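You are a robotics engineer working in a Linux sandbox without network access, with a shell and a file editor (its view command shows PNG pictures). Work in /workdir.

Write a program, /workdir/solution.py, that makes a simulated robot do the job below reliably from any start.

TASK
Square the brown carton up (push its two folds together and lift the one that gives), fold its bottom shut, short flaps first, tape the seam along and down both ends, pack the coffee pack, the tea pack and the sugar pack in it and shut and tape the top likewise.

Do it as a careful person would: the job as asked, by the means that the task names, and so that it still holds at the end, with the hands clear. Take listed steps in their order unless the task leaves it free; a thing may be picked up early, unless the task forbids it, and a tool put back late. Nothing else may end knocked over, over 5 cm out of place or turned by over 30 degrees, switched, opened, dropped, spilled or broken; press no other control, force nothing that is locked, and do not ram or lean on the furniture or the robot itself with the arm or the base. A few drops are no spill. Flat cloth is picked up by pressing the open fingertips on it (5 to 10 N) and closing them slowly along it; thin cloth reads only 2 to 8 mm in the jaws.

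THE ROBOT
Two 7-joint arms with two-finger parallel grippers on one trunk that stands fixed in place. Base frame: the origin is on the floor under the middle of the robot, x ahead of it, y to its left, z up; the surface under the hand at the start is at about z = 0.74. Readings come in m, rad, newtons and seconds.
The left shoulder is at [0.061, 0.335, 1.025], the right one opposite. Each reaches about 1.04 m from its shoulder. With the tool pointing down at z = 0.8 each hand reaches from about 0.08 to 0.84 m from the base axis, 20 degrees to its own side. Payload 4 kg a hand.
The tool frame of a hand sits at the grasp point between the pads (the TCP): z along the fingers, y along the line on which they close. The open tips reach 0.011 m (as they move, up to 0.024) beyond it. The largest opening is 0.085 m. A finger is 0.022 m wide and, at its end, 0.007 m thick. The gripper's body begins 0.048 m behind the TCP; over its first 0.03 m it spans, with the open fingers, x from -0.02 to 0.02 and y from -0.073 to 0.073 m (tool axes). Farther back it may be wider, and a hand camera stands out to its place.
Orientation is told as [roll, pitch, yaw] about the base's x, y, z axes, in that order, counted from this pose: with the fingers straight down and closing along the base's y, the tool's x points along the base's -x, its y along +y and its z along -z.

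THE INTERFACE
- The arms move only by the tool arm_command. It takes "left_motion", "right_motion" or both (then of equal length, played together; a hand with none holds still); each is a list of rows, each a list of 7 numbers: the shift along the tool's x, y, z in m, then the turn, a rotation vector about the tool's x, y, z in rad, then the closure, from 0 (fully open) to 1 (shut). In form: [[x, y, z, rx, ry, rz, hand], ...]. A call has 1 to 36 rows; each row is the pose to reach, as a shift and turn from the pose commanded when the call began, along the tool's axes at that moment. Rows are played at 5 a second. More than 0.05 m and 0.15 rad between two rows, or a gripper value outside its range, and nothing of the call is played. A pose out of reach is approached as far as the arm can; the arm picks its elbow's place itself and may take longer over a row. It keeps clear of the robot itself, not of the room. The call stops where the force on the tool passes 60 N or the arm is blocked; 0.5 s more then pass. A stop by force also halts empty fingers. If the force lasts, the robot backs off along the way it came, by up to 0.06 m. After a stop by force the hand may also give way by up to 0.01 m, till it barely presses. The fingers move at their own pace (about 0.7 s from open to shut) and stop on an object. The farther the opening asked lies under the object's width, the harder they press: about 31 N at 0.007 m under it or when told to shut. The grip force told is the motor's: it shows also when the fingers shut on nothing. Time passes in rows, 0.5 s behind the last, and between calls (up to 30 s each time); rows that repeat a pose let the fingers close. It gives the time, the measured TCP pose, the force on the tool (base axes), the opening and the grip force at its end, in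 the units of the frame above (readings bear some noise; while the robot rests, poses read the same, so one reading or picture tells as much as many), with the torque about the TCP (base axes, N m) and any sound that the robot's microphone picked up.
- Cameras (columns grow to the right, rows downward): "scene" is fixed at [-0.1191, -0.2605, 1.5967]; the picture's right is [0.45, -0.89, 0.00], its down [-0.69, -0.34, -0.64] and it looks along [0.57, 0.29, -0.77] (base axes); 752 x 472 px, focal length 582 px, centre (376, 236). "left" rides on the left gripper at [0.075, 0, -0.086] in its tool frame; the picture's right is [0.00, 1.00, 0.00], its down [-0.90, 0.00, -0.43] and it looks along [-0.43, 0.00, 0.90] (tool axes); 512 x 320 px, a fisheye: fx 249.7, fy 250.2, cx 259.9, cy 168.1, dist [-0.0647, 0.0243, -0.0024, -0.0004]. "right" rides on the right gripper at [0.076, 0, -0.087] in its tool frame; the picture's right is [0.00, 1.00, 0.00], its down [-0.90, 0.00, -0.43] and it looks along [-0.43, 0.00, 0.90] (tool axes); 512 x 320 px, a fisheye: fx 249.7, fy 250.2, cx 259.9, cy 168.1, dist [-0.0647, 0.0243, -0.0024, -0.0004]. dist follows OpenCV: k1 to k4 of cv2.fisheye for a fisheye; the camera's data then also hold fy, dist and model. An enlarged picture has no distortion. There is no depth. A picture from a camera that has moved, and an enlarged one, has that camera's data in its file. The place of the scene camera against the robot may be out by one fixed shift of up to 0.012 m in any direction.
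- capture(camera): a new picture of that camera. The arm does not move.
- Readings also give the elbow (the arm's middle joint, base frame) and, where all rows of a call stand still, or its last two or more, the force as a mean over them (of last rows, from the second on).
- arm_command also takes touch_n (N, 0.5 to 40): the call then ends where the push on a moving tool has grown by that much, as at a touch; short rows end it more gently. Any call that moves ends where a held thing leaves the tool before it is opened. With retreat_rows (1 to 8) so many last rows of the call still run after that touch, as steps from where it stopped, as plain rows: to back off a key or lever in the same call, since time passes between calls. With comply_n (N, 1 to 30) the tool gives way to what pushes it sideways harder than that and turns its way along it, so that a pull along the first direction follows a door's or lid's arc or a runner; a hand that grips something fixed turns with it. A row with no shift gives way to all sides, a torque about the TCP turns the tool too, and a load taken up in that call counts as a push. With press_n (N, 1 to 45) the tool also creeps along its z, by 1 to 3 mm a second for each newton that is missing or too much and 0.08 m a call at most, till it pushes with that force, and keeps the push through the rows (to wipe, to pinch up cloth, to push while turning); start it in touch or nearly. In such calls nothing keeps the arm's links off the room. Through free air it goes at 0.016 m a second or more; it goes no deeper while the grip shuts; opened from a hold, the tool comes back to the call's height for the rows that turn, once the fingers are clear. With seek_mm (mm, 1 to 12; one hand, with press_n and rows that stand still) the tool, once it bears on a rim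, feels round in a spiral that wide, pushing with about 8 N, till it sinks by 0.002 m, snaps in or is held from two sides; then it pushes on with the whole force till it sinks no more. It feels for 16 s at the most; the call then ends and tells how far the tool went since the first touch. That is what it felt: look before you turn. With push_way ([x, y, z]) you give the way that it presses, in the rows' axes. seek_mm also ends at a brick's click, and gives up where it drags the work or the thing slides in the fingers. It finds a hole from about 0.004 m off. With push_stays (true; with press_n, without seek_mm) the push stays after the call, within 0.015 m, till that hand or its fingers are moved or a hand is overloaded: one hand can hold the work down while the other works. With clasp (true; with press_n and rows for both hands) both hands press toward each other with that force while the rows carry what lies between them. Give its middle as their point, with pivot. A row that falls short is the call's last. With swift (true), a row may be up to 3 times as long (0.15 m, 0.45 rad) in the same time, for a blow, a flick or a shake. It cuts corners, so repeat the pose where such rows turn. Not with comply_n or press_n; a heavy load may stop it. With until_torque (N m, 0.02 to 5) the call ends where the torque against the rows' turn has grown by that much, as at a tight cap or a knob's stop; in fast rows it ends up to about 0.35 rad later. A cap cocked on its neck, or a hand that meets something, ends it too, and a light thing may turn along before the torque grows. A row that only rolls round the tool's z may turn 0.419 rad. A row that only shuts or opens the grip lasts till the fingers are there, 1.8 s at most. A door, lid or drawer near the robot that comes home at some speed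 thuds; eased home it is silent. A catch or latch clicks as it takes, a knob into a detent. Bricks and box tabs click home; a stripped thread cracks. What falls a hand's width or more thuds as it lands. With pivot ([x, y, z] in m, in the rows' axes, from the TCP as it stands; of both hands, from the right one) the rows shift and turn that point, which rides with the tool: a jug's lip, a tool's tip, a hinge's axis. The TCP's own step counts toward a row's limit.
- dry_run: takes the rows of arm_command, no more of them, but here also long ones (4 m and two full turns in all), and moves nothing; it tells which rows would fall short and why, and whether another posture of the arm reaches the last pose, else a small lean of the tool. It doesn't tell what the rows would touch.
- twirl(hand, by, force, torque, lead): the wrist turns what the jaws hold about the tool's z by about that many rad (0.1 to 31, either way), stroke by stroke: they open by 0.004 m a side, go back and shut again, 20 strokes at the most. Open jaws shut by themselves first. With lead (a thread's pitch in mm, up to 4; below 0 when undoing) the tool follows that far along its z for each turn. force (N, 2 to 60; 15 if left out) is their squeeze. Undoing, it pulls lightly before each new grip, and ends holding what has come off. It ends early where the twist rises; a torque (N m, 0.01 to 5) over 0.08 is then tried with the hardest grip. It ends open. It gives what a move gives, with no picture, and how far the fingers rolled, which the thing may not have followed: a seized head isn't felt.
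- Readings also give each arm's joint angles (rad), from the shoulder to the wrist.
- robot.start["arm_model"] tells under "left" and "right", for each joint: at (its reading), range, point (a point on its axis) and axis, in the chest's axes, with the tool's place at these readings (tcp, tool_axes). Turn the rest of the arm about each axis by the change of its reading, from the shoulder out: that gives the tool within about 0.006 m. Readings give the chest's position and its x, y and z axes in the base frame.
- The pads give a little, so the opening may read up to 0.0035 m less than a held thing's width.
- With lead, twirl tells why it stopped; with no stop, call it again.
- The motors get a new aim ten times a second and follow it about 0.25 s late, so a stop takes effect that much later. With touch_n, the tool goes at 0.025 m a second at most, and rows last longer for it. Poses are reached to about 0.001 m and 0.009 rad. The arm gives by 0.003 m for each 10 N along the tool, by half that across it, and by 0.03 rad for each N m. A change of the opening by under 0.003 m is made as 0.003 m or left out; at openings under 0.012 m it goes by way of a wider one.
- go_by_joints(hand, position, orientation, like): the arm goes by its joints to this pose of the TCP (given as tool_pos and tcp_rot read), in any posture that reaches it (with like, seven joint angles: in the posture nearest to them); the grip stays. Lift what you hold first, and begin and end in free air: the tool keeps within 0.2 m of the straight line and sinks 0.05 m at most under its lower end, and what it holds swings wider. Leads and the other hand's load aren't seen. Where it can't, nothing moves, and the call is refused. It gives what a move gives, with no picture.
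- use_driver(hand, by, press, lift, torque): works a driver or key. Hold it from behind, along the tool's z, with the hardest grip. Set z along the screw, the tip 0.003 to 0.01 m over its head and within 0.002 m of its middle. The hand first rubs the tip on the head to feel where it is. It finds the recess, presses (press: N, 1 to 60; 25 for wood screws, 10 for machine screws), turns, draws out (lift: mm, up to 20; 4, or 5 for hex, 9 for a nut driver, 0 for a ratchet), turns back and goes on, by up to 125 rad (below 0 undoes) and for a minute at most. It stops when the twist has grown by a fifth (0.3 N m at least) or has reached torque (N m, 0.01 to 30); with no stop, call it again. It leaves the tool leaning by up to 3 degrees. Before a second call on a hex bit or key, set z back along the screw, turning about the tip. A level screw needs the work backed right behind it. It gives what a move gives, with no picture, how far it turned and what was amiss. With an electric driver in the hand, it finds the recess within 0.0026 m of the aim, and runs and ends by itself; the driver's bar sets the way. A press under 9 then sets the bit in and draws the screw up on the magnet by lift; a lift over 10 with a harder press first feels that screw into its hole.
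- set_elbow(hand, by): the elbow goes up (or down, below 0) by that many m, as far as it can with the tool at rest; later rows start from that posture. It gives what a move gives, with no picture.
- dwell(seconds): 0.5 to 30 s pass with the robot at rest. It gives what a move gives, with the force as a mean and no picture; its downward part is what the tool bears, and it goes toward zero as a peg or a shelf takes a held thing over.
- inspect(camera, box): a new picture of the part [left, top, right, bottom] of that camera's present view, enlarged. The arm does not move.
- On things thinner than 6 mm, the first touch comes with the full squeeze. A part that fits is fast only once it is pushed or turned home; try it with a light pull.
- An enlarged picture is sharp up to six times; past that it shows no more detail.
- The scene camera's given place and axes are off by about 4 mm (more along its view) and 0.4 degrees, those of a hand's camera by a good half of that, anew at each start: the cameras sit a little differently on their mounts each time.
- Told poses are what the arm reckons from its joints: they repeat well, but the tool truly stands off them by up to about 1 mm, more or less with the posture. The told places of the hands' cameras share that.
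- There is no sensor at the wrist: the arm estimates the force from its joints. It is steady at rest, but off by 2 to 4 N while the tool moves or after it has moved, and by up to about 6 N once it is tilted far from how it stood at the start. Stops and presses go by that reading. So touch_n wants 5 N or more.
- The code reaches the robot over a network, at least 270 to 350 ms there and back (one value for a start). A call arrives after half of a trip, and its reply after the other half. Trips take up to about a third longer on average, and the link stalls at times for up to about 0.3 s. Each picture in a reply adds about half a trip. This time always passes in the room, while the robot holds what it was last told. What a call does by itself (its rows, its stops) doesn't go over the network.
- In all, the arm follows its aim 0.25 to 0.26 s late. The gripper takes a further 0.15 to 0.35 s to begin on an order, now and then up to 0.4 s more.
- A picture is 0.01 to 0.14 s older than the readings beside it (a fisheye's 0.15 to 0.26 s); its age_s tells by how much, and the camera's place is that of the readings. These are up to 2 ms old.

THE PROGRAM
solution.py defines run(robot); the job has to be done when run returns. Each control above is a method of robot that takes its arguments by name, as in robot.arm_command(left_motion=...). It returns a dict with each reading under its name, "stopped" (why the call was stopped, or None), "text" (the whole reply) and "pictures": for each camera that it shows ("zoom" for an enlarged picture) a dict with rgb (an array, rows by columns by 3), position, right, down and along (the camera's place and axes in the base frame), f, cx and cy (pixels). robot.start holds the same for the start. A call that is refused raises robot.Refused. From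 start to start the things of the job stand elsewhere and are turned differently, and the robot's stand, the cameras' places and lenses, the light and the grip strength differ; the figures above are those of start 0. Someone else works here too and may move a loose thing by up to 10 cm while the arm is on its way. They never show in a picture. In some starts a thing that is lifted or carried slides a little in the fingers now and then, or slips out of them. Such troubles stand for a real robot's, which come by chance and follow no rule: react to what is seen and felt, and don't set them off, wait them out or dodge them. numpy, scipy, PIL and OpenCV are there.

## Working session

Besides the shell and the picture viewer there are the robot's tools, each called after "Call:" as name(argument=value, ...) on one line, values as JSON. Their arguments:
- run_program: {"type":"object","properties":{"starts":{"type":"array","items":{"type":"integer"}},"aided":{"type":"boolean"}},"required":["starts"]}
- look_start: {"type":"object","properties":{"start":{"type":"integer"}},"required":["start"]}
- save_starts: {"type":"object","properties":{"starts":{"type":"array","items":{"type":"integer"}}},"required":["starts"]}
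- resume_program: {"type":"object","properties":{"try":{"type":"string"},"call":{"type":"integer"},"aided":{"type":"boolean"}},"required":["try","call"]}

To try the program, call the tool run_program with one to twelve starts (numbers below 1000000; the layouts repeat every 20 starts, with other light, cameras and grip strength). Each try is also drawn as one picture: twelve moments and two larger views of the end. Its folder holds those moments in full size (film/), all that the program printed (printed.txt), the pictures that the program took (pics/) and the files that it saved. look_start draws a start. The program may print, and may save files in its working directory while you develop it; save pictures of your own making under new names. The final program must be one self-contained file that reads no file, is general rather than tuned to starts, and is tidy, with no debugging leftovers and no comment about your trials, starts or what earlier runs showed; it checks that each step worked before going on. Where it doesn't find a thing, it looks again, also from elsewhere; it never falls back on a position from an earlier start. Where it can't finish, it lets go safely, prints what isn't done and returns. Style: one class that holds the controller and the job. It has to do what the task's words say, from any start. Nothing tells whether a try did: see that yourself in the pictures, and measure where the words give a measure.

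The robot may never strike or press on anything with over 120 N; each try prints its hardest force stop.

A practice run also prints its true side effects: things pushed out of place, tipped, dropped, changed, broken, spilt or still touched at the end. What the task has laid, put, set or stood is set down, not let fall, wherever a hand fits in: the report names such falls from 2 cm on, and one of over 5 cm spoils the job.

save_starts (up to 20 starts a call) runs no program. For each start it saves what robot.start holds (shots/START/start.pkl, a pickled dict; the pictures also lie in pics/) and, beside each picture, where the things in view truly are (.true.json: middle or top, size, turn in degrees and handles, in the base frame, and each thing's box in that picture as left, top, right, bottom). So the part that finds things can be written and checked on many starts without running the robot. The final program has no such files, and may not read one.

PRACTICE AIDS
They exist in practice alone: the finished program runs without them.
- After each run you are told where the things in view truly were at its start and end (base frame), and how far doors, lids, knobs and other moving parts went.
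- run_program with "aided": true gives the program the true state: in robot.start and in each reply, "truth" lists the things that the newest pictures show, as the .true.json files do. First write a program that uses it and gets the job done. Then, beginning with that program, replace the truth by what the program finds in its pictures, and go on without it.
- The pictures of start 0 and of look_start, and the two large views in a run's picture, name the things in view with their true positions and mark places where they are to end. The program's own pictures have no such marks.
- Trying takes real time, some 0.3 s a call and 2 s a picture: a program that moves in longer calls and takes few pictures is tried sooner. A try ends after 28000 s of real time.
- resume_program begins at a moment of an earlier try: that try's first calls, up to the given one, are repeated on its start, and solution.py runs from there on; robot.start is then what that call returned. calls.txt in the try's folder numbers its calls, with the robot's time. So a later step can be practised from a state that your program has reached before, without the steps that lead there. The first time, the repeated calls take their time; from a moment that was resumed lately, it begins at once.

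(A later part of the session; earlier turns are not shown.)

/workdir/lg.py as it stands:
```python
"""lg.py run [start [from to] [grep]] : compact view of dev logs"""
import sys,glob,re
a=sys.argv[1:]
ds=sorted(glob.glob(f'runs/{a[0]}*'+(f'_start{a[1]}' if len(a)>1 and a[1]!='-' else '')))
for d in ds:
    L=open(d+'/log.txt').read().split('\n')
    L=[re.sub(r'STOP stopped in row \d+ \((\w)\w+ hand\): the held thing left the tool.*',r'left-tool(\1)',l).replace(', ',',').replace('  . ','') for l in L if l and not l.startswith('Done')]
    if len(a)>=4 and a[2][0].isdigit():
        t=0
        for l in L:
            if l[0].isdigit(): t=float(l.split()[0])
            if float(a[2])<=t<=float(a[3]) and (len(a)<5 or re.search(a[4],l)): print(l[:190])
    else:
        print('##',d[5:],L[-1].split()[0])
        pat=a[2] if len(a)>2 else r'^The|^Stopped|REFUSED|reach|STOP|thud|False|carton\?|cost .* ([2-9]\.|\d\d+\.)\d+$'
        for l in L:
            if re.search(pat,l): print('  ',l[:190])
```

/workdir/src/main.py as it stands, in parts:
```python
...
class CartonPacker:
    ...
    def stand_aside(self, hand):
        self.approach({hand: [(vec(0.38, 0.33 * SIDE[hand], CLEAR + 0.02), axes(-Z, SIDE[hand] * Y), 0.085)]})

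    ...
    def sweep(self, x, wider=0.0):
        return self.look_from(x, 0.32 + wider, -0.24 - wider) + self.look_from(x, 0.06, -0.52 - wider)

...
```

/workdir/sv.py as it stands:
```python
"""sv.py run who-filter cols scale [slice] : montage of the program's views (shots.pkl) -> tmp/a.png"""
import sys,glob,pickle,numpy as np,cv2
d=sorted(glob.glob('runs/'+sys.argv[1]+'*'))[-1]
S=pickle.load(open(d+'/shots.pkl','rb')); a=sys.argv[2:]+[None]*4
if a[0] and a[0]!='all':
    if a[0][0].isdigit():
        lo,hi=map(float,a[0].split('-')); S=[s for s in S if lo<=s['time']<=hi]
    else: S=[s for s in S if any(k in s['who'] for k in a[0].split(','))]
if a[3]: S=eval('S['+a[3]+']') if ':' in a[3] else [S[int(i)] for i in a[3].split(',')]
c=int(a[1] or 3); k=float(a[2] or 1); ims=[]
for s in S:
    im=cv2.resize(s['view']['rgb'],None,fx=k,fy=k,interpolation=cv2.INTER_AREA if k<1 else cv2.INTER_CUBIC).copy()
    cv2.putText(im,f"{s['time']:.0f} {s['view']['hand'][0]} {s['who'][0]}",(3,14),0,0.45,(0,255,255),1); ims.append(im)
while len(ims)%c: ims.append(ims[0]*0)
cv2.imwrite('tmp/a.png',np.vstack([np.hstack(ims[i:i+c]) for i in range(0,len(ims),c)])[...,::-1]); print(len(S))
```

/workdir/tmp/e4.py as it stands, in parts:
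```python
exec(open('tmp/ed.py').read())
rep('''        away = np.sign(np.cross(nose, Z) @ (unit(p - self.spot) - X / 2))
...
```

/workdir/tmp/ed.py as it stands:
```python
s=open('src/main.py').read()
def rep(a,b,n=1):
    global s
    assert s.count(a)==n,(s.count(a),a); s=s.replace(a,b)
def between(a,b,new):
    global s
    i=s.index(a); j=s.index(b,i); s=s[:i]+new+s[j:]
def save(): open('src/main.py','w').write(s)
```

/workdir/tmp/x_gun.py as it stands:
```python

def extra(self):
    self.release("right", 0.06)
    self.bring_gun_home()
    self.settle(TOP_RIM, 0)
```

```bash
cd /workdir && sed -n 930,1390p src/main.py
```

```text
            views = self.look_at(self.spot)
            images = [tint(view, "brown") for view in views]
            place, score, opened = max(((*fit(views, images, tube_outline(angle), place, 0.07, 0.3), angle)
                                        for angle in (5, 20, 35, 50, 65, 80, 90)), key=lambda f: f[1])
            opened *= score > 0.5
            if opened >= 80 and self.roll_over(place, 0.0735, 0.1225, 30, 120, 10):
                self.slide_path = []
                return
        raise Failed("the carton's folds did not give")

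    def roll_over(self, place, start, end, roll_from, roll_to, last_tilt):
        """Clasp the end walls at height `start`, turn the carton about the line between the hands and set it on the spot."""
        squeeze, air = -0.0075, 0.17
        here, there = vec(place[0], place[1], wrap(place[2], np.pi / 2)), vec(*self.spot[:2], 0)

        def pose(hand, where, height, roll, tilt, gap):
            out = SIDE[hand] * Y
            level = turn(Y, rad(roll)) @ axes(-out, Z)
            upper = np.sign(level[2, 0])
            edge = on_table(where, (LONG + gap) * out + height * Z + 0.011 * upper * level[:, 0])
            return tip_at(edge, turn(Z, where[2]) @ level @ turn(Y, -upper * rad(tilt)), 0.045, upper)

        def turning(hand):
            return [pose(hand, there, air, roll, 0, squeeze) for roll in np.linspace(roll_from, roll_to, 13)]

        def turned(hand, up, gap):
            return pose(hand, there, end + up, roll_to, last_tilt, gap)

        self.approach({h: [pose(h, here, start + 0.13, roll_from, 30, 0.06), pose(h, here, start, roll_from, 30, 0),
                           *turning(h), turned(h, 0, 0)] for h in HANDS})
        self.both(lambda h: [pose(h, here, start, roll_from, 30, 0.025)])
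        if not self.clasp(lambda h: [pose(h, here, start, roll_from, 30, squeeze)], Y, 8):
            return False
        self.both(lambda h: [pose(h, here, start + 0.04, roll_from, 30, squeeze), pose(h, here, air, roll_from, 15, squeeze),
                             pose(h, there, air, roll_from, 0, squeeze)], speed=0.1, spin=0.4)
        self.both(turning, spin=0.5)
        self.both(lambda h: [pose(h, there, air, roll_to, last_tilt / 2, squeeze), turned(h, 0.02, squeeze)], speed=0.1, spin=0.4)
        self.both(lambda h: [turned(h, 0, squeeze), turned(h, 0, 0.01)], speed=0.04)
        self.clasping = False
        self.both(lambda h: [turned(h, 0, 0.04), turned(h, 0.15, 0.05)])
        return True

    def clasp(self, poses, line, least):
        """Bring the hands together along a line; tell if each of them presses on the carton, else part them again."""
        self.both(poses, speed=0.04)
        self.clasping = (self.force("left") - self.force("right")) @ line > 2 * least
        if not self.clasping:
            self.spread(0.03, 0, speed=0.04)
        return self.clasping

    def swivel(self, place, rim, yaw):
        """Clasp the standing carton from left and right and slide it to the work spot, turned to this yaw."""
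        skew = wrap(place[2], np.pi / 2)
        half = LONG if abs(np.sin(place[2])) > 0.7 else SHORT
        here, there = vec(place[0], place[1], skew), vec(*self.spot[:2], skew + yaw - place[2])

        def pose(hand, share, gap, up=0.0):
            where = here + share * (there - here)
            out = SIDE[hand] * turn(Z, where[2]) @ Y
            return tip_at(on_table(where) + (half + gap) * out + (rim - 0.03 + up) * Z, leaning(out, 4, -out), 0.06, 1)

        def arc(hand):
            return [pose(hand, share, -0.003) for share in np.linspace(0, 1, 10)]

        self.approach({h: [pose(h, 0, 0.025, 0.13), *arc(h)] for h in HANDS})
        self.both(lambda h: [pose(h, 0, 0.025)])
        if not self.clasp(lambda h: arc(h)[:1], turn(Z, skew) @ Y, 3):
            return
        self.both(arc, speed=0.08, spin=0.4)
        self.both(lambda h: [pose(h, 1, 0.012)], speed=0.04)
        self.clasping = False
        self.both(lambda h: [pose(h, 1, 0.012, 0.05), pose(h, 0.83, 0.04, 0.09), pose(h, 0.55, 0.06, 0.13),
                             pose(h, 0.28, 0.06, 0.13), pose(h, 0, 0.06, 0.13)])

    def settle(self, rim, yaw):
        """The place of the standing carton, once it is at the work spot with its seam at this yaw."""
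        for _ in range(4):
            place, self.views = self.find_carton(rim, yaw)
            if (abs(place - vec(*self.spot[:2], yaw)) < (0.015, 0.015, 0.09)).all():
                return place
            self.swivel(place, rim, yaw)
        raise Failed("the carton does not stay at the work spot")

    def quarter_turn(self, place, rim):
        yaw = np.pi / 2 * round(place[2] / (np.pi / 2))
        self.swivel(place, rim, yaw + self.sense() * np.pi / 2)
        return self.settle(rim, np.pi / 2 - yaw)

    def sense(self):
        """Which way the carton is turned: the arm on whose side it stands takes the far wall."""
        return 1 if self.spot[1] < 0.03 else -1

    def fold_short(self, place, rim, over):
        """Fold both short flaps in, past shut, and hold them till their creases have set."""
        def pose(hand, angle):
            out, a = SIDE[hand] * heading(place[2]), rad(angle)
            along, face = Z * np.cos(a) - out * np.sin(a), out * np.cos(a) + Z * np.sin(a)
            point = on_table(place) + 0.1 * out + (rim - BOARD) * Z + np.interp(angle, [68, 88], [0.056, 0.042]) * along
            return tip_at(point + BOARD * face, leaning(out, 15, out), 0.0, np.interp(angle, [68, 88], [-1, 1]))

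        self.approach({h: [moved(pose(h, -20), 0.06 * Z), pose(h, 90)] for h in HANDS})
        self.both(lambda h: [pose(h, -20)])
        self.both(lambda h: [pose(h, a) for a in (*range(-10, over, 10), over)], speed=0.05)
        self.call("dwell", seconds=6)
        self.both(lambda h: [pose(h, a) for a in range(over - 10, int(0.6 * over) - 20, -10)], speed=0.05)
        self.spread(0.03, 0.08)

    def short_flaps_down(self, place, rim):
        """Tell by a look straight down whether neither short flap still stands."""
        self.approach({h: [(on_table(place, vec(0.127 * SIDE[h], 0, rim + 0.15)), axes(-Z, -SIDE[h] * Y), 0.085)] for h in HANDS})
        for hand in HANDS:
            view = self.look(hand)
            flap = [[on_table(place, vec(SIDE[hand] * LONG, y, rim + z)) for y in (-0.03, 0, 0.03)] for z in (0.045, 0.06)]
            if sample(view, tint(view, "brown"), np.array(flap)).mean() > 0.7:
                return False
        return True

    def fold_long(self, place, rim, packed):
        """Fold both long flaps shut and hold them till their creases have set."""
        left = heading(place[2] + np.pi / 2)

        def pose(hand, angle, up=0.0):
            out, a = SIDE[hand] * left, rad(angle)
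            along, face = Z * np.cos(a) - out * np.sin(a), out * np.cos(a) + Z * np.sin(a)
            point = on_table(place) + 0.07 * out + (rim + up) * Z + np.interp(angle, [58, 72], [0.052, 0.032]) * along
            return tip_at(point + BOARD * face, leaning(out, 25, out), 0.04, np.interp(angle, [58, 72], [-1, 1]))

        def fold(hand):
            return [*(pose(hand, a) for a in range(-10, 91, 10)), pose(hand, 90, -0.008)]

        def pin(up):
            return tip_at(on_table(place) + 0.026 * left + (rim + up) * Z, leaning(left, 5, left), 0.085)

        routes = {h: [pose(h, -20, 0.06), *fold(h)] for h in HANDS}
        if packed:      # the short flaps could not be bent far, so one hand keeps them down at first
            self.approach(dict(routes, left=[pin(0.11), pin(0), *fold("left")]))
            self.move("left", pin(0.05), pin(0), speed=0.06)
            if self.move("left", pin(-0.03), speed=0.02, touch_n=15):
                self.shift("left", -0.003 * Z, speed=0.02)
            self.move("right", pose("right", -20))
            self.move("right", *fold("right"), speed=0.05)
            self.move("left", pin(0.095), pose("left", -20, 0.05), pose("left", -20), speed=0.1)
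            self.move("left", *fold("left"), speed=0.05)
        else:
            self.approach(routes)
            self.both(lambda h: [pose(h, -20)])
            self.both(fold, speed=0.05)
        self.call("dwell", seconds=4)
        shut = all(self.force(hand)[2] < 25 for hand in HANDS)
        self.spread(0.02, 0.05, speed=0.05)
        if not shut:
            raise Failed("the long flaps do not lie flat")

    def shut(self, rim, packed):
        for _ in range(3):
            place = self.settle(rim, np.pi / 2)
            self.fold_short(place, rim, 108 if packed else 158)
            if self.short_flaps_down(place, rim):
                return self.fold_long(self.quarter_turn(self.settle(rim, np.pi / 2), rim), rim, packed)
        raise Failed("the short flaps do not stay down")

    def turn_upright(self):
        if not any(self.roll_over(self.settle(BOTTOM_RIM, np.pi / 2), 0.10, 0.0755, 205, 25, 30) for _ in range(3)):
            raise Failed("the carton could not be clasped")
        self.settle(TOP_RIM, np.pi / 2)

    # ---- the tape gun

    def gun_grip(self, place, upturned=False):
        return on_table(place, HANDLE_END if upturned else GRIP_FROM_HUB), axes(-Z, heading(place[2]))

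    def hub_in_hand(self):
        """Where the hub of the held gun is, in the axes of the hand."""
        view, (p, R), step = self.look("right"), self.measured("right"), 0.0005
        plane = HUB + step * np.dstack([*np.mgrid[-100:100, -100:100], np.zeros((200, 200))])
        red = (sample(view, tint(view, "red"), p + plane @ R.T) > 0.5).astype(np.uint8)
        rims = cv2.findContours(cv2.morphologyEx(red, cv2.MORPH_OPEN, np.ones((5, 5), np.uint8)),
                                cv2.RETR_EXTERNAL, cv2.CHAIN_APPROX_NONE)[0]
        if not rims:
            return np.full(3, np.inf)
        (column, row), radius = cv2.minEnclosingCircle(max(rims, key=cv2.contourArea))
        camera = (view["position"] - p) @ R
        return camera + (plane[0, 0] + step * vec(row, column, 0) - camera) * HUB_RADIUS / (radius * step)

    def seated(self, pose):
        """The hand's pose that puts the gun where it would be at this pose had it not slid in the jaws."""
        pitch = 0.9 * self.slid[2] / HUB[0]
        R = pose[1] @ turn(Y, pitch)
        return pose[0] - (self.slid[0] + pitch * HUB[2]) * R[:, 0], R

    def swing(self):
        """Poses that turn the gun from lying at its home to upright, a length from the carton, its nose just over the table."""
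        start = self.gun_grip(self.gun_home)[0]
        end, poses = self.spot + vec(0.02, -0.33, 0), []
        for share, pitch in ((0, 0), (0.25, 3), (0.5, 10), (0.7, 22), (0.85, 38), (0.95, 55), (1, 72), (1, 90)):
            nose = heading(self.gun_home[2] * (1 - share) - share * np.pi / 2)
            R = axes(-Z, nose) @ turn(Y, -rad(pitch))
            height = TABLE + np.interp(pitch, [55, 72], [0.006, 0.02]) - (GUN_CORNERS @ R[2]).min()
            poses.append((vec(*(start + share * (end - start))[:2], height), R))
        return poses

    def lay_gun_over(self, outline, place, slope):
        """Take a gun that does not lie flat by the middle of its handle, draw it off what it leans on and tip it over."""
        p, nose = on_table(place, outline[:, 0].mean(0) - 0.005 * Z), heading(place[2])
        R = leaning(-nose, 15 - slope / 2, nose)
        low = vec(*(p + 0.08 * (slope > 0) * nose)[:2], TABLE + 0.045)
        tipped = (low, turn(nose, rad(45)) @ R)
        self.approach({"right": [(p - 0.15 * R[:, 2], R, 0.07), (p, R), tipped]})
        self.move("right", (p, R), touch_n=10)
        self.jaws("right", 0.01)
        on_edge = self.opening("right") > HANDLE_WIDTH + 0.005
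        self.move("right", (vec(*low[:2], p[2] + 0.01), R), tipped if on_edge else (low, R), spin=0.3, touch_n=20)
        self.jaws("right", 0.05)
        self.shift("right", -0.1 * self.R["right"][:, 2], speed=0.05)

    def search_gun(self):
        """Look for the gun all over the table, until it is found lying on one of its sides."""
        def tried(slope):
            outline = handle_outline(slope)
            place = self.best_place(views, "red", outline, 0.03, self.bench & ~self.footprint("coffee", 0.03), np.pi)[0]
            return rating(views, [tint(view, "red") for view in views], outline, place), outline, place, slope

        for x, wider in 2 * SWEEPS:
            views = self.sweep(x, wider)
            score, outline, place, slope = max(map(tried, (-14, 0, 15, 25, 35, 45, 55)), key=lambda t: t[0])
            if slope <= 0 and self.find("gun", views):
                return
            if score > 1.2:
                self.lay_gun_over(outline, place, slope)
        self.search("gun")

    def find_gun(self, then):
        """Bring the right hand over the gun's handle, where a close look shows it."""
        for _ in range(4):
            expected = self.places["gun"]
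            p, R = self.gun_grip(expected)
            self.approach({"right": [(p + 0.17 * Z, R, 0.05), self.gun_grip(expected, self.upturned), *then]})
            if not self.look_closely("right", "gun"):
                self.search_gun()
            elif (abs(wrap(self.places["gun"] - expected, 2 * np.pi)) < (0.012, 0.012, 0.15)).all():
                return
        raise Failed("the tape gun could not be reached")

    def grip_gun(self):
        """Close on the handle, as near to the roll as the fingers get down beside it."""
        p, R = self.gun_grip(self.places["gun"], self.upturned)
        self.move("right", (p + 0.1 * Z, R))
        for back in (0, 0.003, 0.006):
            grip = (p - back * R[:, 0], R)
            self.move("right", moved(grip, 0.055 * Z))
            if not self.move("right", grip, touch_n=12):
                break
        if self.p["right"][2] > p[2] + 0.004 or not self.grip("right", HANDLE_WIDTH):
            raise Slipped("the tape gun is not in the jaws")
        self.seat, self.slid = self.hub_in_hand() - back * X, np.zeros(3)

    def turn_gun_over(self):
        """Lift the upturned gun by its handle's end, so that it swings down in the jaws, and lay it on its other side."""
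        length, over = 0.275, vec(self.spot[0], self.spot[1] - 0.26, TABLE)

        def pose(back, height, lean):
            return over - back * Y + height * Z, leaning(-Y, lean, -Y)

        p, R = self.gun_grip(self.places["gun"], True)
        height = 0.33 if p[1] < self.spot[1] - 0.1 else 0.5
        turning = min(([(over - 0.07 * Y + height * Z, axes(-Z, heading(yaw))) for yaw in np.linspace(self.places["gun"][2], end, 5)]
                       for end in (-np.pi / 2, 3 * np.pi / 2)), key=lambda poses: self.posture("right", [(p, R), *poses])[1])
        self.find_gun([*turning, pose(0, 0.3, 50)])
        self.grip_gun()
        self.jaws("right", HANDLE_WIDTH - 0.003)
        self.move("right", (p + 0.25 * Z, R), moved(self.overhead("right", (p, R)), (height - 0.35) * Z), *turning, speed=0.12)
        self.jaws("right", 0.01)
        self.move("right", pose(0.07, 0.33, 0), pose(0, 0.3, 50), speed=0.1, spin=0.5)
        self.move("right", pose(0, 0.17, 50), touch_n=7)
        height = self.p["right"][2] - TABLE
        steep = np.arcsin(min(height / length, 0.99))
        arc = [pose(length * (np.cos(a) - np.cos(steep)), 0.027 + (height - 0.027) * np.sin(a) / np.sin(steep),
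                    np.interp(a, [0.2, 0.8], [0, 50])) for a in np.linspace(steep, 0, 9)]
        self.move("right", *arc[:-1], speed=0.06, spin=0.4)
        self.move("right", arc[-1], touch_n=10)
        self.release("right", 0.05)
        self.shift("right", 0.1 * Z)
        self.search_gun()

    def gun_slid(self):
        """Note how the gun has moved in the jaws, and tell how far."""
        self.slid = np.clip(self.hub_in_hand() - self.seat, -0.02, 0.02)
        return abs(self.slid).max()

    def lay_gun_down(self):
        """Set the held gun down at its home, from just above."""
        self.gun_slid()
        grip = self.seated(self.gun_grip(self.gun_home))
        self.move("right", moved(grip, -0.012 * Z), touch_n=10)
        self.release("right", 0.05)
        self.move("right", moved(grip, 0.17 * Z))
        self.places["gun"] = self.gun_home

    def gun_at_home(self):
        return not self.upturned and (abs(wrap(self.places["gun"] - self.gun_home, 2 * np.pi)) < (0.02, 0.02, 0.15)).all()

    def bring_gun_home(self):
        home = self.gun_grip(self.gun_home)
        self.search_gun()
        for _ in range(5):
            if self.upturned:
                self.turn_gun_over()
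                continue
            self.find_gun([home])
            if self.gun_at_home():
                return
            up = Z * (0.02 if abs(wrap(self.places["gun"][2] - self.gun_home[2], 2 * np.pi)) < 0.6 else 0.2)
            self.grip_gun()
            self.move("right", (self.p["right"] + up, self.R["right"]), moved(home, up), moved(home, 0.02 * Z), speed=0.15)
            self.lay_gun_down()
        raise Failed("the tape gun could not be put back")

    def tape(self, rim, end, misses):
        """Lay one strip up the far end wall and along the seam, and note whether it ran unbroken.

        With each miss so far, the roller is pressed harder and the gun may have slid more in the jaws.
        """
        def hold(up):
            return tip_at(on_table(place, vec(-0.06, 0, rim + up)), leaning(-X, 25, X), 0.06, -1)

        def gun(x, up, y=0.0):
            R = turn(Z, place[2]) @ axes(Y, -Z)
            return self.seated((on_table(place, vec(x, y, rim + up)) - R @ ROLLER, R))

        def roll_to(x):
            """Roll along the seam under a steady press; tell if the tape held and the roller ran freely."""
            ahead = (x - (self.p["right"] + self.R["right"] @ ROLLER - on_table(place)) @ heading(place[2])) * heading(place[2])
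            still = [(self.p["right"], self.R["right"])] * 5
            self.move("right", *still, moved(still[0], ahead), speed=0.03, press_n=press, push_way=(-Z @ self.R["right"]).tolist())
            return "snap" not in self.heard and self.opening("right") < HANDLE_WIDTH + 0.002

        def begin_strip():
            """Roll up the far wall and over its edge while the left hand holds the carton; tell if the tape is being drawn."""
            wall = np.interp(self.now["right_grip_force"], [20, 28], [0.097, 0.102]) - 0.001 * misses   # weak jaws give way
            self.move("left", hold(-0.0055), speed=0.05)
            self.move("right", gun(0.119, -0.062), gun(wall, -0.052), gun(wall, -0.042), speed=0.02)
            self.heard = []
            self.move("right", gun(wall, 0.005), gun(wall, 0.016 + 0.8 * (0.102 - wall)), gun(0.092, 0.012), speed=0.02)
            return "rip" in self.heard and roll_to(0.03)

        place, swing, self.slid = self.settle(rim, 0), self.swing(), np.zeros(3)
        low, leeway = 0.035 - rim, 0.007 + 0.002 * misses
        self.find_gun([*swing, gun(0.13, low), gun(-0.09, 0.01)])
        if not self.gun_at_home():
            raise Slipped("the tape gun is not at its place")
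        self.approach({"left": [hold(0.1), hold(0)]})
        self.grip_gun()
        self.move("left", hold(0.06), hold(-0.0055), speed=0.05)
        if not 3 < self.force("left")[2] < 25:
            raise Failed("the flaps do not lie flat under the hand")
        self.move("right", *swing, speed=0.12, spin=0.5)
        if self.gun_slid() < leeway:
            self.move("right", gun(0.13, low, -0.13), gun(0.13, low), gun(0.13, -0.062), speed=0.12)
            self.call("dwell", seconds=0.5)
            press = float(np.clip(14 + misses / 2 + self.force("right")[2], 8, 22))     # 10 N more than the gun reads in the air
            if self.gun_slid() < leeway and begin_strip():
                self.move("left", hold(0.03), moved(hold(0.12), 0.22 * Y))
                self.strips[end] = roll_to(-0.088) and self.heard.count("rip") >= 6
                p, R = gun(-0.075, 0.09)
                self.move("right", gun(-0.088, 0.03), (p, turn(Y, rad(20)) @ R), speed=0.1)     # drawn away and tipped, the tape parts
                self.move("right", gun(-0.05, 0.035, -0.08), gun(-0.03, 0.0, -0.15), swing[-1], speed=0.2)
            else:
                self.shift("right", 0.025 * Z, speed=0.05)
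                behind = gun(0.13, self.p["right"][2] - gun(0, 0)[0][2])
                self.move("right", behind, gun(0.13, low + 0.01), gun(0.13, low + 0.01, -0.13), swing[-1], speed=0.1)
        self.move("right", *swing[::-1], speed=0.12, spin=0.5)
        self.lay_gun_down()
        if not (self.look_closely("right", "gun") and self.gun_at_home()):
            raise Slipped("the tape gun is not at its place")

    def taped(self, place, rim):
        """Whether tape shows all along the seam, and for each hand whether it does on the end wall that it faces."""
        def redder(view, points):
            across = np.array([0, 0.008, -0.008, 0.045, -0.045, 0.052, -0.052])[:, None] * Y
            colour = sample(view, view["colour"], on_table(place, np.array(points)[:, None] + across))
            redness = colour[..., 0] / (colour[..., 1] + 1e-6)
            return redness[:, :3].mean(1) > 1.07 * redness[:, 3:].mean(1)

        seam = np.any([redder(view, [vec(x, 0, rim) for x in np.linspace(-0.08, 0.08, 11)]) for view in self.views], 0)
        ends = {view["hand"]: redder(view, [vec(SIDE[view["hand"]] * LONG, 0, rim - down) for down in (0.012, 0.022, 0.032)])
                for view in self.views}
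        return seam.all(), {hand: end.sum() >= 2 for hand, end in ends.items()}

    def lay_strip(self, rim, end):
        for misses in range(7):
            try:
                if self.places["gun"] is None:
                    self.bring_gun_home()
                if not self.strips[end]:
                    self.tape(rim, end, misses)
                if self.strips[end]:
                    return
            except Slipped as reason:
                print(f"The hands look for the tape gun, because {reason}.")
                self.release("right", 0.06)
                self.places["gun"] = None
        raise Failed("no unbroken strip of tape could be laid")

    def seal(self, rim):
        """Tape the seam from each end wall in turn, until it is covered and taped down both."""
        self.strips = [False, False]
        leaving = "left" if self.sense() > 0 else "right"
        for attempt in range(6):
            end = attempt % 2
            if not self.strips[end]:
                self.lay_strip(rim, end)
            place = self.quarter_turn(self.settle(rim, 0), rim)
            seam, ends = self.taped(place, rim)
            self.strips[end] = ends[leaving] and seam
            if all(self.strips) and all(ends.values()):
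                return
            self.swivel(place, rim, (1 + self.sense()) * np.pi / 2)
        raise Failed("the tape does not cover the seam and both ends")

    # ---- the job

    def steps(self):
        return [("find the things", self.survey),
                ("make room for the carton", self.make_room),
                ("square the carton up", self.square_up),
                ("fold the bottom shut", lambda: self.shut(BOTTOM_RIM, False)),
                ("tape the bottom", lambda: self.seal(BOTTOM_RIM)),
                ("turn the carton upright", self.turn_upright),
                ("pack the coffee, the tea and the sugar", self.fill),
                ("fold the top shut", lambda: self.shut(TOP_RIM, True)),
                ("tape the top", lambda: self.seal(TOP_RIM))]

    def let_go(self):
        """Set down whatever the hands hold and take them out of the way."""
        if self.clasping:
            self.spread(0, -0.12, touch_n=8)
            apart = 0.03 * unit(self.p["left"] - self.p["right"])
            self.both(lambda h: [(self.p[h] + SIDE[h] * apart, self.R[h])], speed=0.04)
        for hand in HANDS:
            if self.held[hand]:
                upright = axes(-Z, np.cross(Z, self.R[hand][:, 1]))
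                self.move(hand, (vec(*self.p[hand][:2], TABLE + 0.02), upright), touch_n=8)
                self.release(hand, self.opening(hand) + 0.012)
        self.rise(*HANDS)

    def run(self):
        steps = self.steps()
        try:
            while steps:
                steps[0][1]()
                print("Done:", steps.pop(0)[0])
        except (Failed, self.robot.Refused) as reason:
            print(f"Stopped, because {reason}. Not done:", "; ".join(name for name, _ in steps))
        try:
            self.let_go()
        except (Failed, self.robot.Refused) as reason:
            print(f"The hands could not be taken clear, because {reason}.")


def run(robot):
    CartonPacker(robot).run()
```

Call:
resume_program(try="058_start159", call=656, aided=true)

```text
start 159: the program ran to its end; ended at 2030 s after 67 calls; force stops 0; side effects: none; picture: runs/059_start159/film.png
truly, at the start (base frame, m): brown carton middle [0.458, -0.002, 0.742], turned -81.0 degrees; coffee pack middle [0.4, 0.173, 0.76], turned 105.0 degrees; brown carton inside top [0.414, -0.01, 0.813], turned -81.0 degrees; tea pack middle [0.643, 0.199, 0.759], turned -14.0 degrees; sugar pack middle [0.666, -0.033, 0.756], turned -90.0 degrees; brown carton back top flap middle [0.566, -0.127, 0.751], turned to 0.0 degrees (shut 90.0, open 0.0); brown carton back wall middle [0.48, -0.141, 0.751], turned to 178.0 degrees (shut 90.0, open 0.0); brown carton right top flap middle [0.566, -0.157, 0.744], turned to -0.0 degrees (shut 90.0, open 0.0); brown carton right wall middle [0.485, -0.171, 0.744], turned to 2.0 degrees (shut 90.0, open 0.0); brown carton back bottom flap middle [0.395, -0.154, 0.751], turned to 0.0 degrees (shut 90.0, open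 0.0); brown carton right bottom flap middle [0.404, -0.183, 0.744], turned to -0.0 degrees (shut 90.0, open 0.0); brown carton front top flap middle [0.543, 0.011, 0.742], turned to 0.0 degrees (shut 90.0, open 0.0); brown carton left top flap middle [0.535, 0.04, 0.748], turned to 0.0 degrees (shut 90.0, open 0.0); brown carton left wall middle [0.453, 0.027, 0.748], turned to 2.0 degrees (shut 90.0, open 0.0); brown carton front bottom flap middle [0.373, -0.016, 0.742], turned to 0.0 degrees (shut 90.0, open 0.0); brown carton left bottom flap middle [0.372, 0.014, 0.748], turned to 0.0 degrees (shut 90.0, open 0.0)
truly, at the end (base frame, m): brown carton middle [0.451, -0.071, 0.792], turned 180.0 degrees; brown carton back top flap middle [0.446, 0.037, 0.843], turned to 90.2 degrees (shut 90.0, open 0.0); brown carton front top flap middle [0.451, -0.035, 0.843], turned to 90.2 degrees (shut 90.0, open 0.0); brown carton back wall middle [0.446, 0.073, 0.792], turned to 92.1 degrees (shut 90.0, open 0.0); brown carton right top flap middle [0.382, 0.002, 0.839], turned to 89.9 degrees (shut 90.0, open 0.0); brown carton left top flap middle [0.515, 0.0, 0.839], turned to 89.9 degrees (shut 90.0, open 0.0); brown carton left wall middle [0.55, 0.001, 0.792], turned to 87.9 degrees (shut 90.0, open 0.0); brown carton right wall middle [0.347, 0.001, 0.792], turned to 87.9 degrees (shut 90.0, open 0.0); red tape gun middle [0.552, -0.363, 0.769], turned 5.0 degrees; serving board middle [0.53, 0.465, 0.748], turned -90.0 degrees
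truly, parts that move: brown carton back top flap turns from 90 (shut) to 0 (open) degrees: 0 at the start, -0.3 to 90.9 on the way, 90.2 at the end; brown carton back wall turns from 90 (shut) to 0 (open) degrees: 178 at the start, 45 to 178 on the way, 92.1 at the end; brown carton right top flap turns from 90 (shut) to 0 (open) degrees: -0 at the start, -0 to 106.4 on the way, 89.9 at the end; brown carton right wall turns from 90 (shut) to 0 (open) degrees: 2 at the start, 2 to 135 on the way, 87.9 at the end; brown carton back bottom flap turns from 90 (shut) to 0 (open) degrees: 0 at the start, 0 to 90.3 on the way, 90 at the end; brown carton right bottom flap turns from 90 (shut) to 0 (open) degrees: -0 at the start, -0 to 148.7 on the way, 89.7 at the end; brown carton front top flap turns from 90 (shut) to 0 (open) degrees: 0 at the start, -0.5 to 90.3 on the way, 90.2 at the end; brown carton left top flap turns from 90 (shut) to 0 (open) degrees: 0 at the start, 0 to 105.2 on the way, 89.9 at the end
all done
```

```bash
cd /workdir && python3 lg.py 059 159 | tail -80; cat runs/059_start159/printed.txt; cat src/dev.py; cat mk2.py
```

```text
## 059_start159 2029
   1864 find gun(up) False [0.59,-0.355,0.085] [0.43,0.38,0.27] 
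   1899 rise r[0.5054,-0.1378,0.8694] F[-0.1,0.0,-1.2] w0.0499 ! right hand out of reach,approached as far as the arm can: row 1 (row 1: the arm would meet the other arm; short by 0.021 m and 0
all done


# ======== development only ========
import pickle, base64, zlib, sys, time as _time
_fit = fit
FITS = []
def fit(*a):
    r = _fit(*a); FITS.append(round(float(r[1]), 2)); return r

class Dev(CartonPacker):
    def __init__(self, robot):
        if STATE:
            S = pickle.loads(zlib.decompress(base64.b64decode(STATE)))
            robot.start = dict(robot.start, arm_model=S["model"]); robot.start.setdefault("chest position", S["chest"])
        super().__init__(robot)
        self.T, self.shots, self.depth = {}, [], 0
        if STATE:
            self.__dict__.update(S); self.g = {h: self.opening(h) for h in HANDS}
        for n in PACKS: self.stances.setdefault(n, (*PACKS[n][1], 0))
        if STATE and self.gun_home is None and "gun" in self.places: self.gun_home = self.places["gun"]
    def note(self, *a):
        print(f"{self.now['time']:.0f}", *a)
    def st(self, hand):
        L = self.now
        return f"{hand[0]}{np.round(L[hand+'_tool_pos'],4).tolist()} F{L[hand+'_force']} w{L[hand+'_gripper_width']}"
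    def call(self, control, **args):
        who = [f.f_code.co_name for f in self.frames() if f.f_code.co_name not in ("call", "play", "follow", "move", "both", "shift", "<lambda>", "wrapper", "<listcomp>", "<genexpr>")][0]
        try:
            r = super().call(control, **args)
        except self.robot.Refused as e:
            self.note("REFUSED", who, control, args.get("hand"), str(e)[:200]); raise
        if control == "capture":
            self.T.update({t["name"].replace("brown carton ", ""): t for t in r.get("truth", [])}); self.lastT = r.get("truth", [])
        else:
            hands = [h for h in HANDS if h + "_motion" in args or args.get("hand") == h] or HANDS
            extra = [l[:150] for l in r["text"].split("\n") if any(k in l for k in ("reach", "heard", "slid", "short"))]
            if r["stopped"]: extra.append("touch" if "as much as was asked" in r["stopped"] else "STOP " + r["stopped"][:110])
            if extra or who not in ("approach", "rise", "jaws", "spread"):
                self.note("  .", who, *[self.st(h) for h in hands], *(["! " + " | ".join(extra)] if extra else []))
        return r
    def frames(self):
        f = sys._getframe(1)
        while f: yield f; f = f.f_back
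    def posture(self, hand, poses):
        q, cost = super().posture(hand, poses)
        if cost > 0.9 and sys._getframe(1).f_code.co_name == "approach": self.note("cost", hand, sys._getframe(2).f_code.co_name, np.round(q, 1), round(cost, 2))
        return q, cost
    def look(self, hand):
        v = super().look(hand)
        self.shots.append(dict(time=self.now["time"], view={k: x for k, x in v.items() if k != "colour"}, truth=getattr(self, "lastT", []), cast=self.cast[hand],
                               who=[f.f_code.co_name for f in self.frames()][1:5]))
        return v
    def carton_truth(self):
        T = self.T; c = T.get("brown carton")
        if not c: return ""
        return f"true {c['centre']} {c['yaw']:.0f} " + " ".join(f"{''.join(w[0] for w in k.split())}={v['now']:.0f}" for k, v in sorted(T.items()) if abs(v.get("now", 0)) > 1.5)
    def find(self, name, views, *a):
        FITS.clear(); ok = super().find(name, views, *a); p = self.places.get(name); p = np.zeros(3) if p is None else p
        t = self.T.get({"gun": "red tape gun", "flat carton": "brown carton"}.get(name, name + " pack")); e = ""
        if t and ok:
            c, yaw = vec(*t["centre"]), rad(t["yaw"])
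            if name == "gun": c = vec(*t["handles"][0]) + turn(Z, yaw) @ vec(0.131, 0.0265, 0)
            if name == "flat carton": c = c + 0.07 * heading(yaw); yaw += np.pi / 2
            e = f"err {np.round((p[:2]-c[:2])*1e3,1).tolist()} {np.degrees(wrap(p[2]-yaw)):.1f}"
        self.note("find", name + "(up)" * (name == "gun" and self.upturned), ok, np.round(p, 3).tolist(), sorted(FITS)[::-1][:4], e, *([self.stances[name], t and t["centre"][2]] if name in self.fallen else [])); return ok
    def find_carton(self, rim, yaw):
        FITS.clear()
        try: p, v = super().find_carton(rim, yaw)
        except Failed: self.note("carton?", FITS, self.carton_truth()); raise
        self.note("carton", np.round(p, 4).tolist(), FITS, self.carton_truth()); return p, v
    def look_at(self, place):
        self.T = {}; return super().look_at(place)
    def roll_over(self, place, *a):
        self.note("roll", np.round(place, 4).tolist(), FITS[-7:], self.carton_truth()); return super().roll_over(place, *a)
    def open_out(self, place, *a):
        self.note("open", np.round(place, 4).tolist(), a, FITS[-7:], self.carton_truth()); super().open_out(place, *a)
    def choose_spot(self):
        super().choose_spot(); self.note("spot", np.round(self.spot, 3), "edge", GRID[self.bench][:, 0].min().round(3), "left", GRID[self.bench][:, 1].max().round(3))
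    def hub_in_hand(self):
        h = super().hub_in_hand(); self.note("hub", np.round(h * 1e3, 1), "T", np.round(vec(*self.now["right_ft_torque"]) @ self.R["right"], 2), "grip", self.now["right_grip_force"]); return h
    def taped(self, *a):
        r = super().taped(*a); self.note("taped", bool(r[0]), {h: bool(e) for h, e in r[1].items()}); return r
    def stow(self, name):
        r = super().stow(name); self.note("stowed", name, r, FITS[-1:], self.T.get(name + " pack", {}).get("centre")); return r
    def grip(self, hand, width):
        r = super().grip(hand, width); self.note('grip', r, self.opening(hand), round(self.R[hand][2, 1], 2)); return r
    def nudge(self, name):
        self.note("NUDGE", name); super().nudge(name)
    def steps(self):
        def wrap_step(k, step):
            def wrapper():
                S = {n: v for n, v in self.__dict__.items() if n not in ("robot", "now", "shots", "views", "T", "lastT")}
                pickle.dump((self.now["time"], S), open(f"state{k}.pkl", "wb")); self.note("== step", k, f"cpu {_time.process_time():.0f}")
                step()
            return wrapper
        return [(n, wrap_step(k, s)) for k, (n, s) in enumerate(super().steps())][FIRST:LAST] + [("extra", lambda: extra(self))]

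def run(robot):
    import io, contextlib
    job, out = Dev(robot), io.StringIO()
    try:
        with contextlib.redirect_stdout(out):
            job.run()
    finally:
        open("log.txt", "w").write(out.getvalue())
        pickle.dump(job.shots, open("shots.pkl", "wb"))
        print("\n".join(l[:200] for l in out.getvalue().split("\n") if l.startswith(("Stopped", "The "))) or "all done")
"""mk2.py [run first [last]] | final"""
import os,sys,glob,pickle,base64,zlib,re
a=sys.argv[1:]; main=open('src/main.py').read()
if a[:1]==['final']:
    open('solution.py','w').write(main); sys.exit()
state=None; first=0; last=None
if a and a[0]!='-':
    d=sorted(glob.glob('runs/'+a[0]+'*'))[0]; first=int(a[1]); t,S=pickle.load(open(f'{d}/state{first}.pkl','rb'))
    state=base64.b64encode(zlib.compress(pickle.dumps(S))).decode()
    L=[l.split() for l in open(d+'/calls.txt') if l[0].isdigit()]
    print('resume',d,min(L,key=lambda l:abs(float(l[1])-t)),t)
if len(a)>2: last=int(a[2])
open('solution.py','w').write(main[:main.index('def run(robot):')]+open('src/dev.py').read()+(open(os.environ['X']).read() if 'X' in os.environ else '\ndef extra(self): pass\n')+f'\nSTATE={state!r}\nFIRST,LAST={first},{last}\n')
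```

View /workdir/runs/059_start159/film.png

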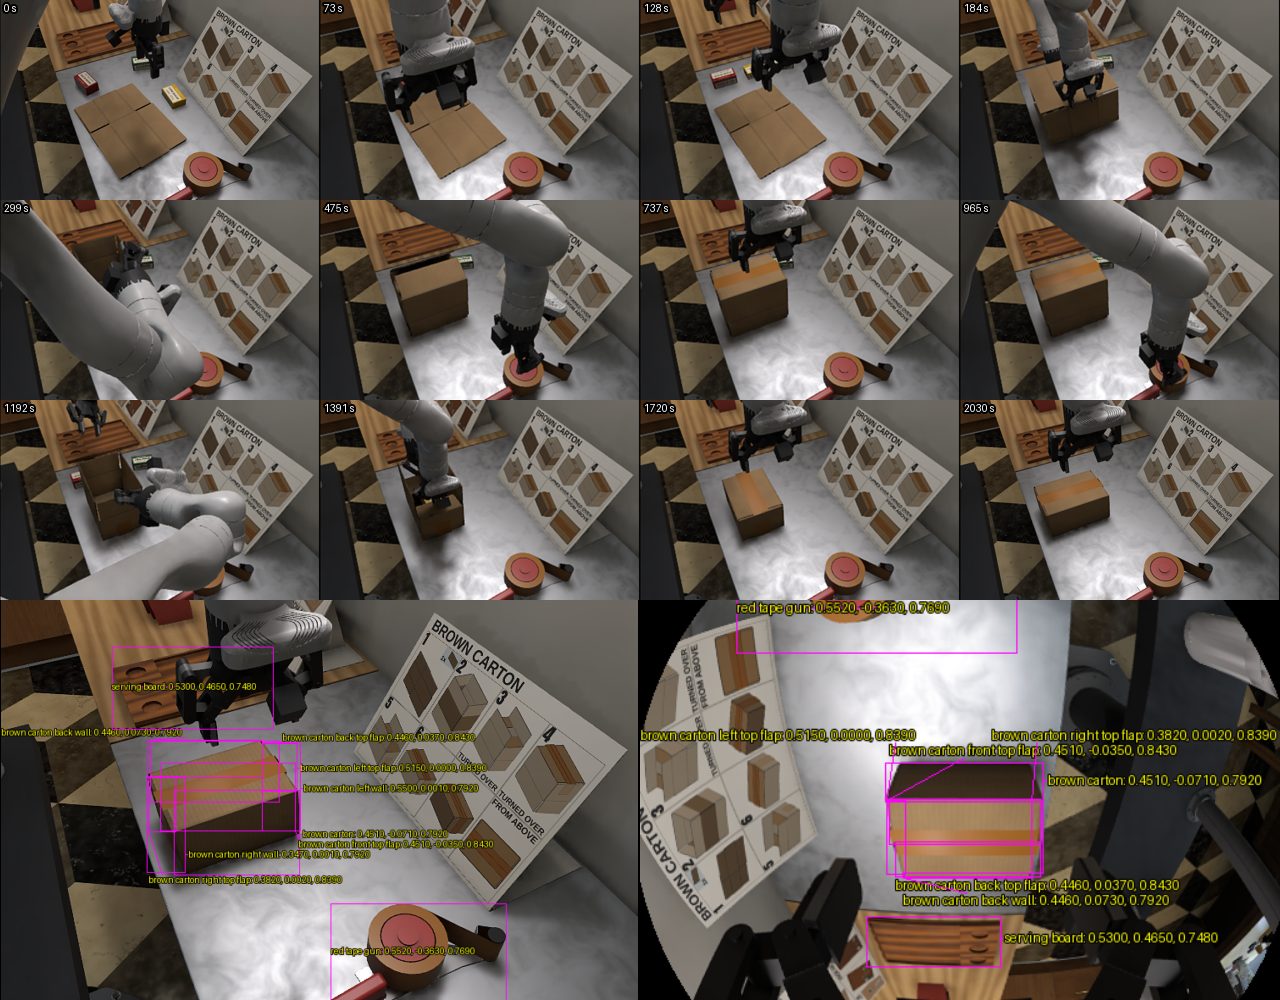

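```bash
cd /workdir && cut -c1-220 runs/059_start159/log.txt | head -80
```

```text
1864 find gun(up) False [0.59, -0.355, 0.085] [0.43, 0.38, 0.27] 
1887   . lay_gun_over r[0.5346, -0.2085, 0.7628] F[-0.6, 1.1, 0.4] w0.0701
1893   . lay_gun_over r[0.5351, -0.2076, 0.7849] F[0.6, 0.1, -4.9] w0.0336
1898   . lay_gun_over r[0.5055, -0.1382, 0.8509] F[0.3, 0.2, -2.0] w0.0499
1899   . rise r[0.5054, -0.1378, 0.8694] F[-0.1, 0.0, -1.2] w0.0499 ! right hand out of reach, approached as far as the arm can: row 1 (row 1: the arm would meet the other arm; short by 0.021 m and 0.0 rad)
1917 find gun True [0.434, -0.266, -2.447] [0.96, 0.22] err [2.4, -2.5] 1.8
1932 find gun True [0.433, -0.265, -2.475] [1.0, 0.17] err [0.9, -1.9] 0.2
1935   . grip_gun r[0.4708, -0.2016, 0.87] F[0.7, 1.1, 0.1] w0.0499
1936   . grip_gun r[0.4709, -0.2018, 0.8243] F[-0.4, 1.0, 1.1] w0.0499
1939   . grip_gun r[0.4715, -0.2007, 0.7703] F[1.3, -0.2, 0.9] w0.0499
1941 grip True 0.0221 0.0
1941 hub [ 70.2 -25.9 -29.5] T [-0.11  0.17 -0.06] grip 28.5
1949   . bring_gun_home r[0.5218, -0.385, 0.7935] F[0.6, -0.7, 7.5] w0.0221
1949 hub [ 70.8 -26.1  -6.3] T [-0.24 -0.45  0.03] grip 28.7
1951   . lay_gun_down r[0.5211, -0.3849, 0.7933] F[2.0, -1.0, 0.1] w0.0221 ! touch
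1955   . lay_gun_down r[0.5285, -0.3836, 0.9411] F[1.4, 0.3, -1.1] w0.0504
1960 find gun True [0.589, -0.352, 0.083] [1.0, 0.19] err [-0.2, -0.6] -0.2
1974 carton [0.4469, 0.0188, -0.046] [1.0, 0.75, 0.76, 0.72, 0.68, 0.76] true [0.445, -0.053, 0.792] 177 bbf=90 btf=90 bw=92 fbf=90 ftf=90 ltf=90 lw=88 rbf=90 rtf=90 rw=88
1998   . swivel l[0.4518, 0.1284, 0.8314] F[1.0, 2.0, 1.1] w0.06 r[0.4416, -0.09, 0.8318] F[1.0, -0.1, 0.4] w0.0605
2000   . clasp l[0.4516, 0.1054, 0.8318] F[2.5, 13.2, 0.8] w0.06 r[0.4439, -0.0681, 0.8309] F[1.0, -11.8, -0.9] w0.0605
2003   . swivel l[0.4508, 0.0871, 0.8316] F[2.0, 13.5, 2.4] w0.0605 r[0.4504, -0.0858, 0.8308] F[0.4, -10.1, -0.7] w0.0605
2004   . swivel l[0.45, 0.0965, 0.8322] F[1.8, 0.8, 0.2] w0.06 r[0.4496, -0.0965, 0.8324] F[-0.1, 1.1, -0.5] w0.0605
2006   . swivel l[0.4537, 0.1625, 0.9616] F[1.1, 1.4, 2.8] w0.06 r[0.4403, -0.1257, 0.9624] F[0.6, -0.8, 0.9] w0.0605
2029 carton [0.4495, 0.0013, 0.0008] [1.0, 0.74, 0.75, 0.72, 0.64, 0.75] true [0.451, -0.071, 0.792] 180 bbf=90 btf=90 bw=92 fbf=90 ftf=90 ltf=90 lw=88 rbf=90 rtf=90 rw=88
Done: extra
```

```bash
cd /workdir && python3 sv.py 059_start159 all 4 0.62 0:16; X=tmp/x_gun.py python3 mk2.py 056_start135 8 8
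```

```text
16
resume runs/056_start135 ['407', '1170.9', 's', 'arm_command'] 1170.9
```

View /workdir/tmp/a.png

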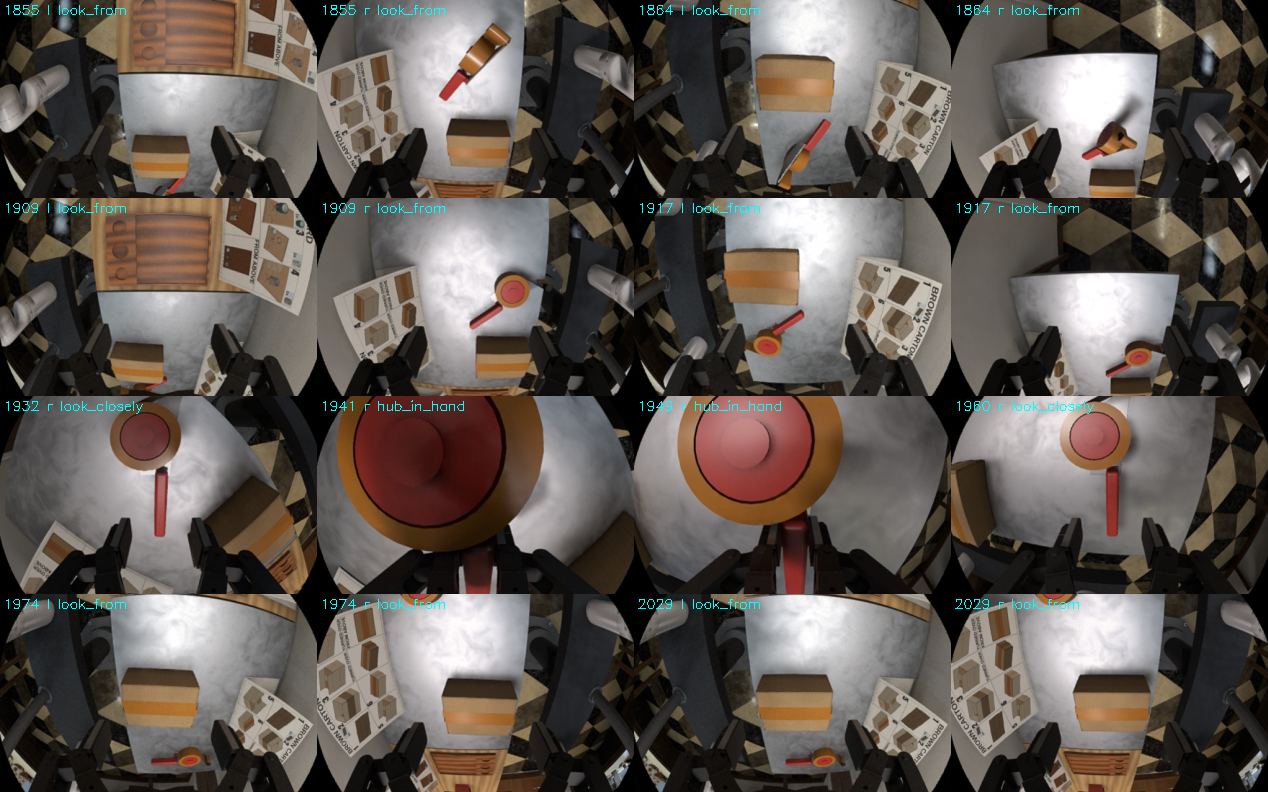

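```bash
cd /workdir && cat > tmp/e5.py <<'EOF'
exec(open('tmp/ed.py').read())
rep('''            views = self.sweep(x, wider)
            score, outline''','''            views = self.sweep(x, wider)
            self.stand_aside("left")
            score, outline''')
save()
EOF
python3 tmp/e5.py && X=tmp/x_gun.py python3 mk2.py 056_start135 8 8
```

```text
resume runs/056_start135 ['407', '1170.9', 's', 'arm_command'] 1170.9
```

Call:
resume_program(try="056_start135", call=437, aided=true)

```text
start 135: the program ran to its end; ended at 1407 s after 57 calls; force stops 0; side effects: none; picture: runs/060_start135/film.png
truly, at the start (base frame, m): coffee pack middle [0.368, 0.005, 0.76], turned 171.0 degrees; brown carton inside top [0.4, -0.147, 0.813], turned -100.0 degrees; tea pack middle [0.556, 0.065, 0.759], turned -80.0 degrees; sugar pack middle [0.346, 0.099, 0.756], turned 10.0 degrees; brown carton back top flap middle [0.505, -0.307, 0.751], turned to 0.0 degrees (shut 90.0, open 0.0); brown carton right top flap middle [0.496, -0.336, 0.744], turned to -0.0 degrees (shut 90.0, open 0.0); brown carton back wall middle [0.42, -0.292, 0.751], turned to 178.0 degrees (shut 90.0, open 0.0); brown carton right wall middle [0.415, -0.322, 0.744], turned to 2.0 degrees (shut 90.0, open 0.0); carton leaflet middle [0.752, -0.384, 0.873], turned -89.0 degrees; red tape gun middle [0.466, -0.589, 0.769], turned 12.0 degrees; brown carton right bottom flap middle [0.334, -0.308, 0.744], turned to -0.0 degrees (shut 90.0, open 0.0); brown carton back bottom flap middle [0.335, -0.278, 0.751], turned to 0.0 degrees (shut 90.0, open 0.0); brown carton front top flap middle [0.529, -0.169, 0.742], turned to 0.0 degrees (shut 90.0, open 0.0); brown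 carton left top flap middle [0.53, -0.139, 0.748], turned to 0.0 degrees (shut 90.0, open 0.0); brown carton left wall middle [0.449, -0.125, 0.748], turned to 2.0 degrees (shut 90.0, open 0.0); brown carton left bottom flap middle [0.368, -0.111, 0.748], turned to 0.0 degrees (shut 90.0, open 0.0)
truly, at the end (base frame, m): brown carton middle [0.436, -0.083, 0.792], turned -2.0 degrees; brown carton front top flap middle [0.435, -0.118, 0.843], turned to 90.2 degrees (shut 90.0, open 0.0); brown carton back top flap middle [0.437, -0.191, 0.843], turned to 90.1 degrees (shut 90.0, open 0.0); brown carton left top flap middle [0.37, -0.151, 0.839], turned to 89.8 degrees (shut 90.0, open 0.0); brown carton right top flap middle [0.502, -0.158, 0.839], turned to 89.8 degrees (shut 90.0, open 0.0); brown carton back wall middle [0.435, -0.227, 0.792], turned to 92.0 degrees (shut 90.0, open 0.0); brown carton left wall middle [0.334, -0.151, 0.792], turned to 88.0 degrees (shut 90.0, open 0.0); brown carton right wall middle [0.537, -0.159, 0.792], turned to 88.0 degrees (shut 90.0, open 0.0); red tape gun middle [0.466, -0.586, 0.769], turned 13.0 degrees; carton leaflet middle [0.752, -0.384, 0.873], turned -89.0 degrees; serving board middle [0.48, 0.315, 0.748], turned -90.0 degrees
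truly, parts that move: brown carton back top flap turns from 90 (shut) to 0 (open) degrees: 0 at the start, -0.1 to 90.9 on the way, 90.1 at the end; brown carton right top flap turns from 90 (shut) to 0 (open) degrees: -0 at the start, -0 to 106.3 on the way, 89.8 at the end; brown carton back wall turns from 90 (shut) to 0 (open) degrees: 178 at the start, 45 to 178 on the way, 92 at the end; brown carton right wall turns from 90 (shut) to 0 (open) degrees: 2 at the start, 2 to 135 on the way, 88 at the end; brown carton right bottom flap turns from 90 (shut) to 0 (open) degrees: -0 at the start, -0 to 150.7 on the way, 89.7 at the end; brown carton back bottom flap turns from 90 (shut) to 0 (open) degrees: 0 at the start, 0 to 90.3 on the way, 90 at the end; brown carton front top flap turns from 90 (shut) to 0 (open) degrees: 0 at the start, -0.4 to 90.3 on the way, 90.2 at the end; brown carton left top flap turns from 90 (shut) to 0 (open) degrees: 0 at the start, 0 to 105.2 on the way, 89.8 at the end
all done
```

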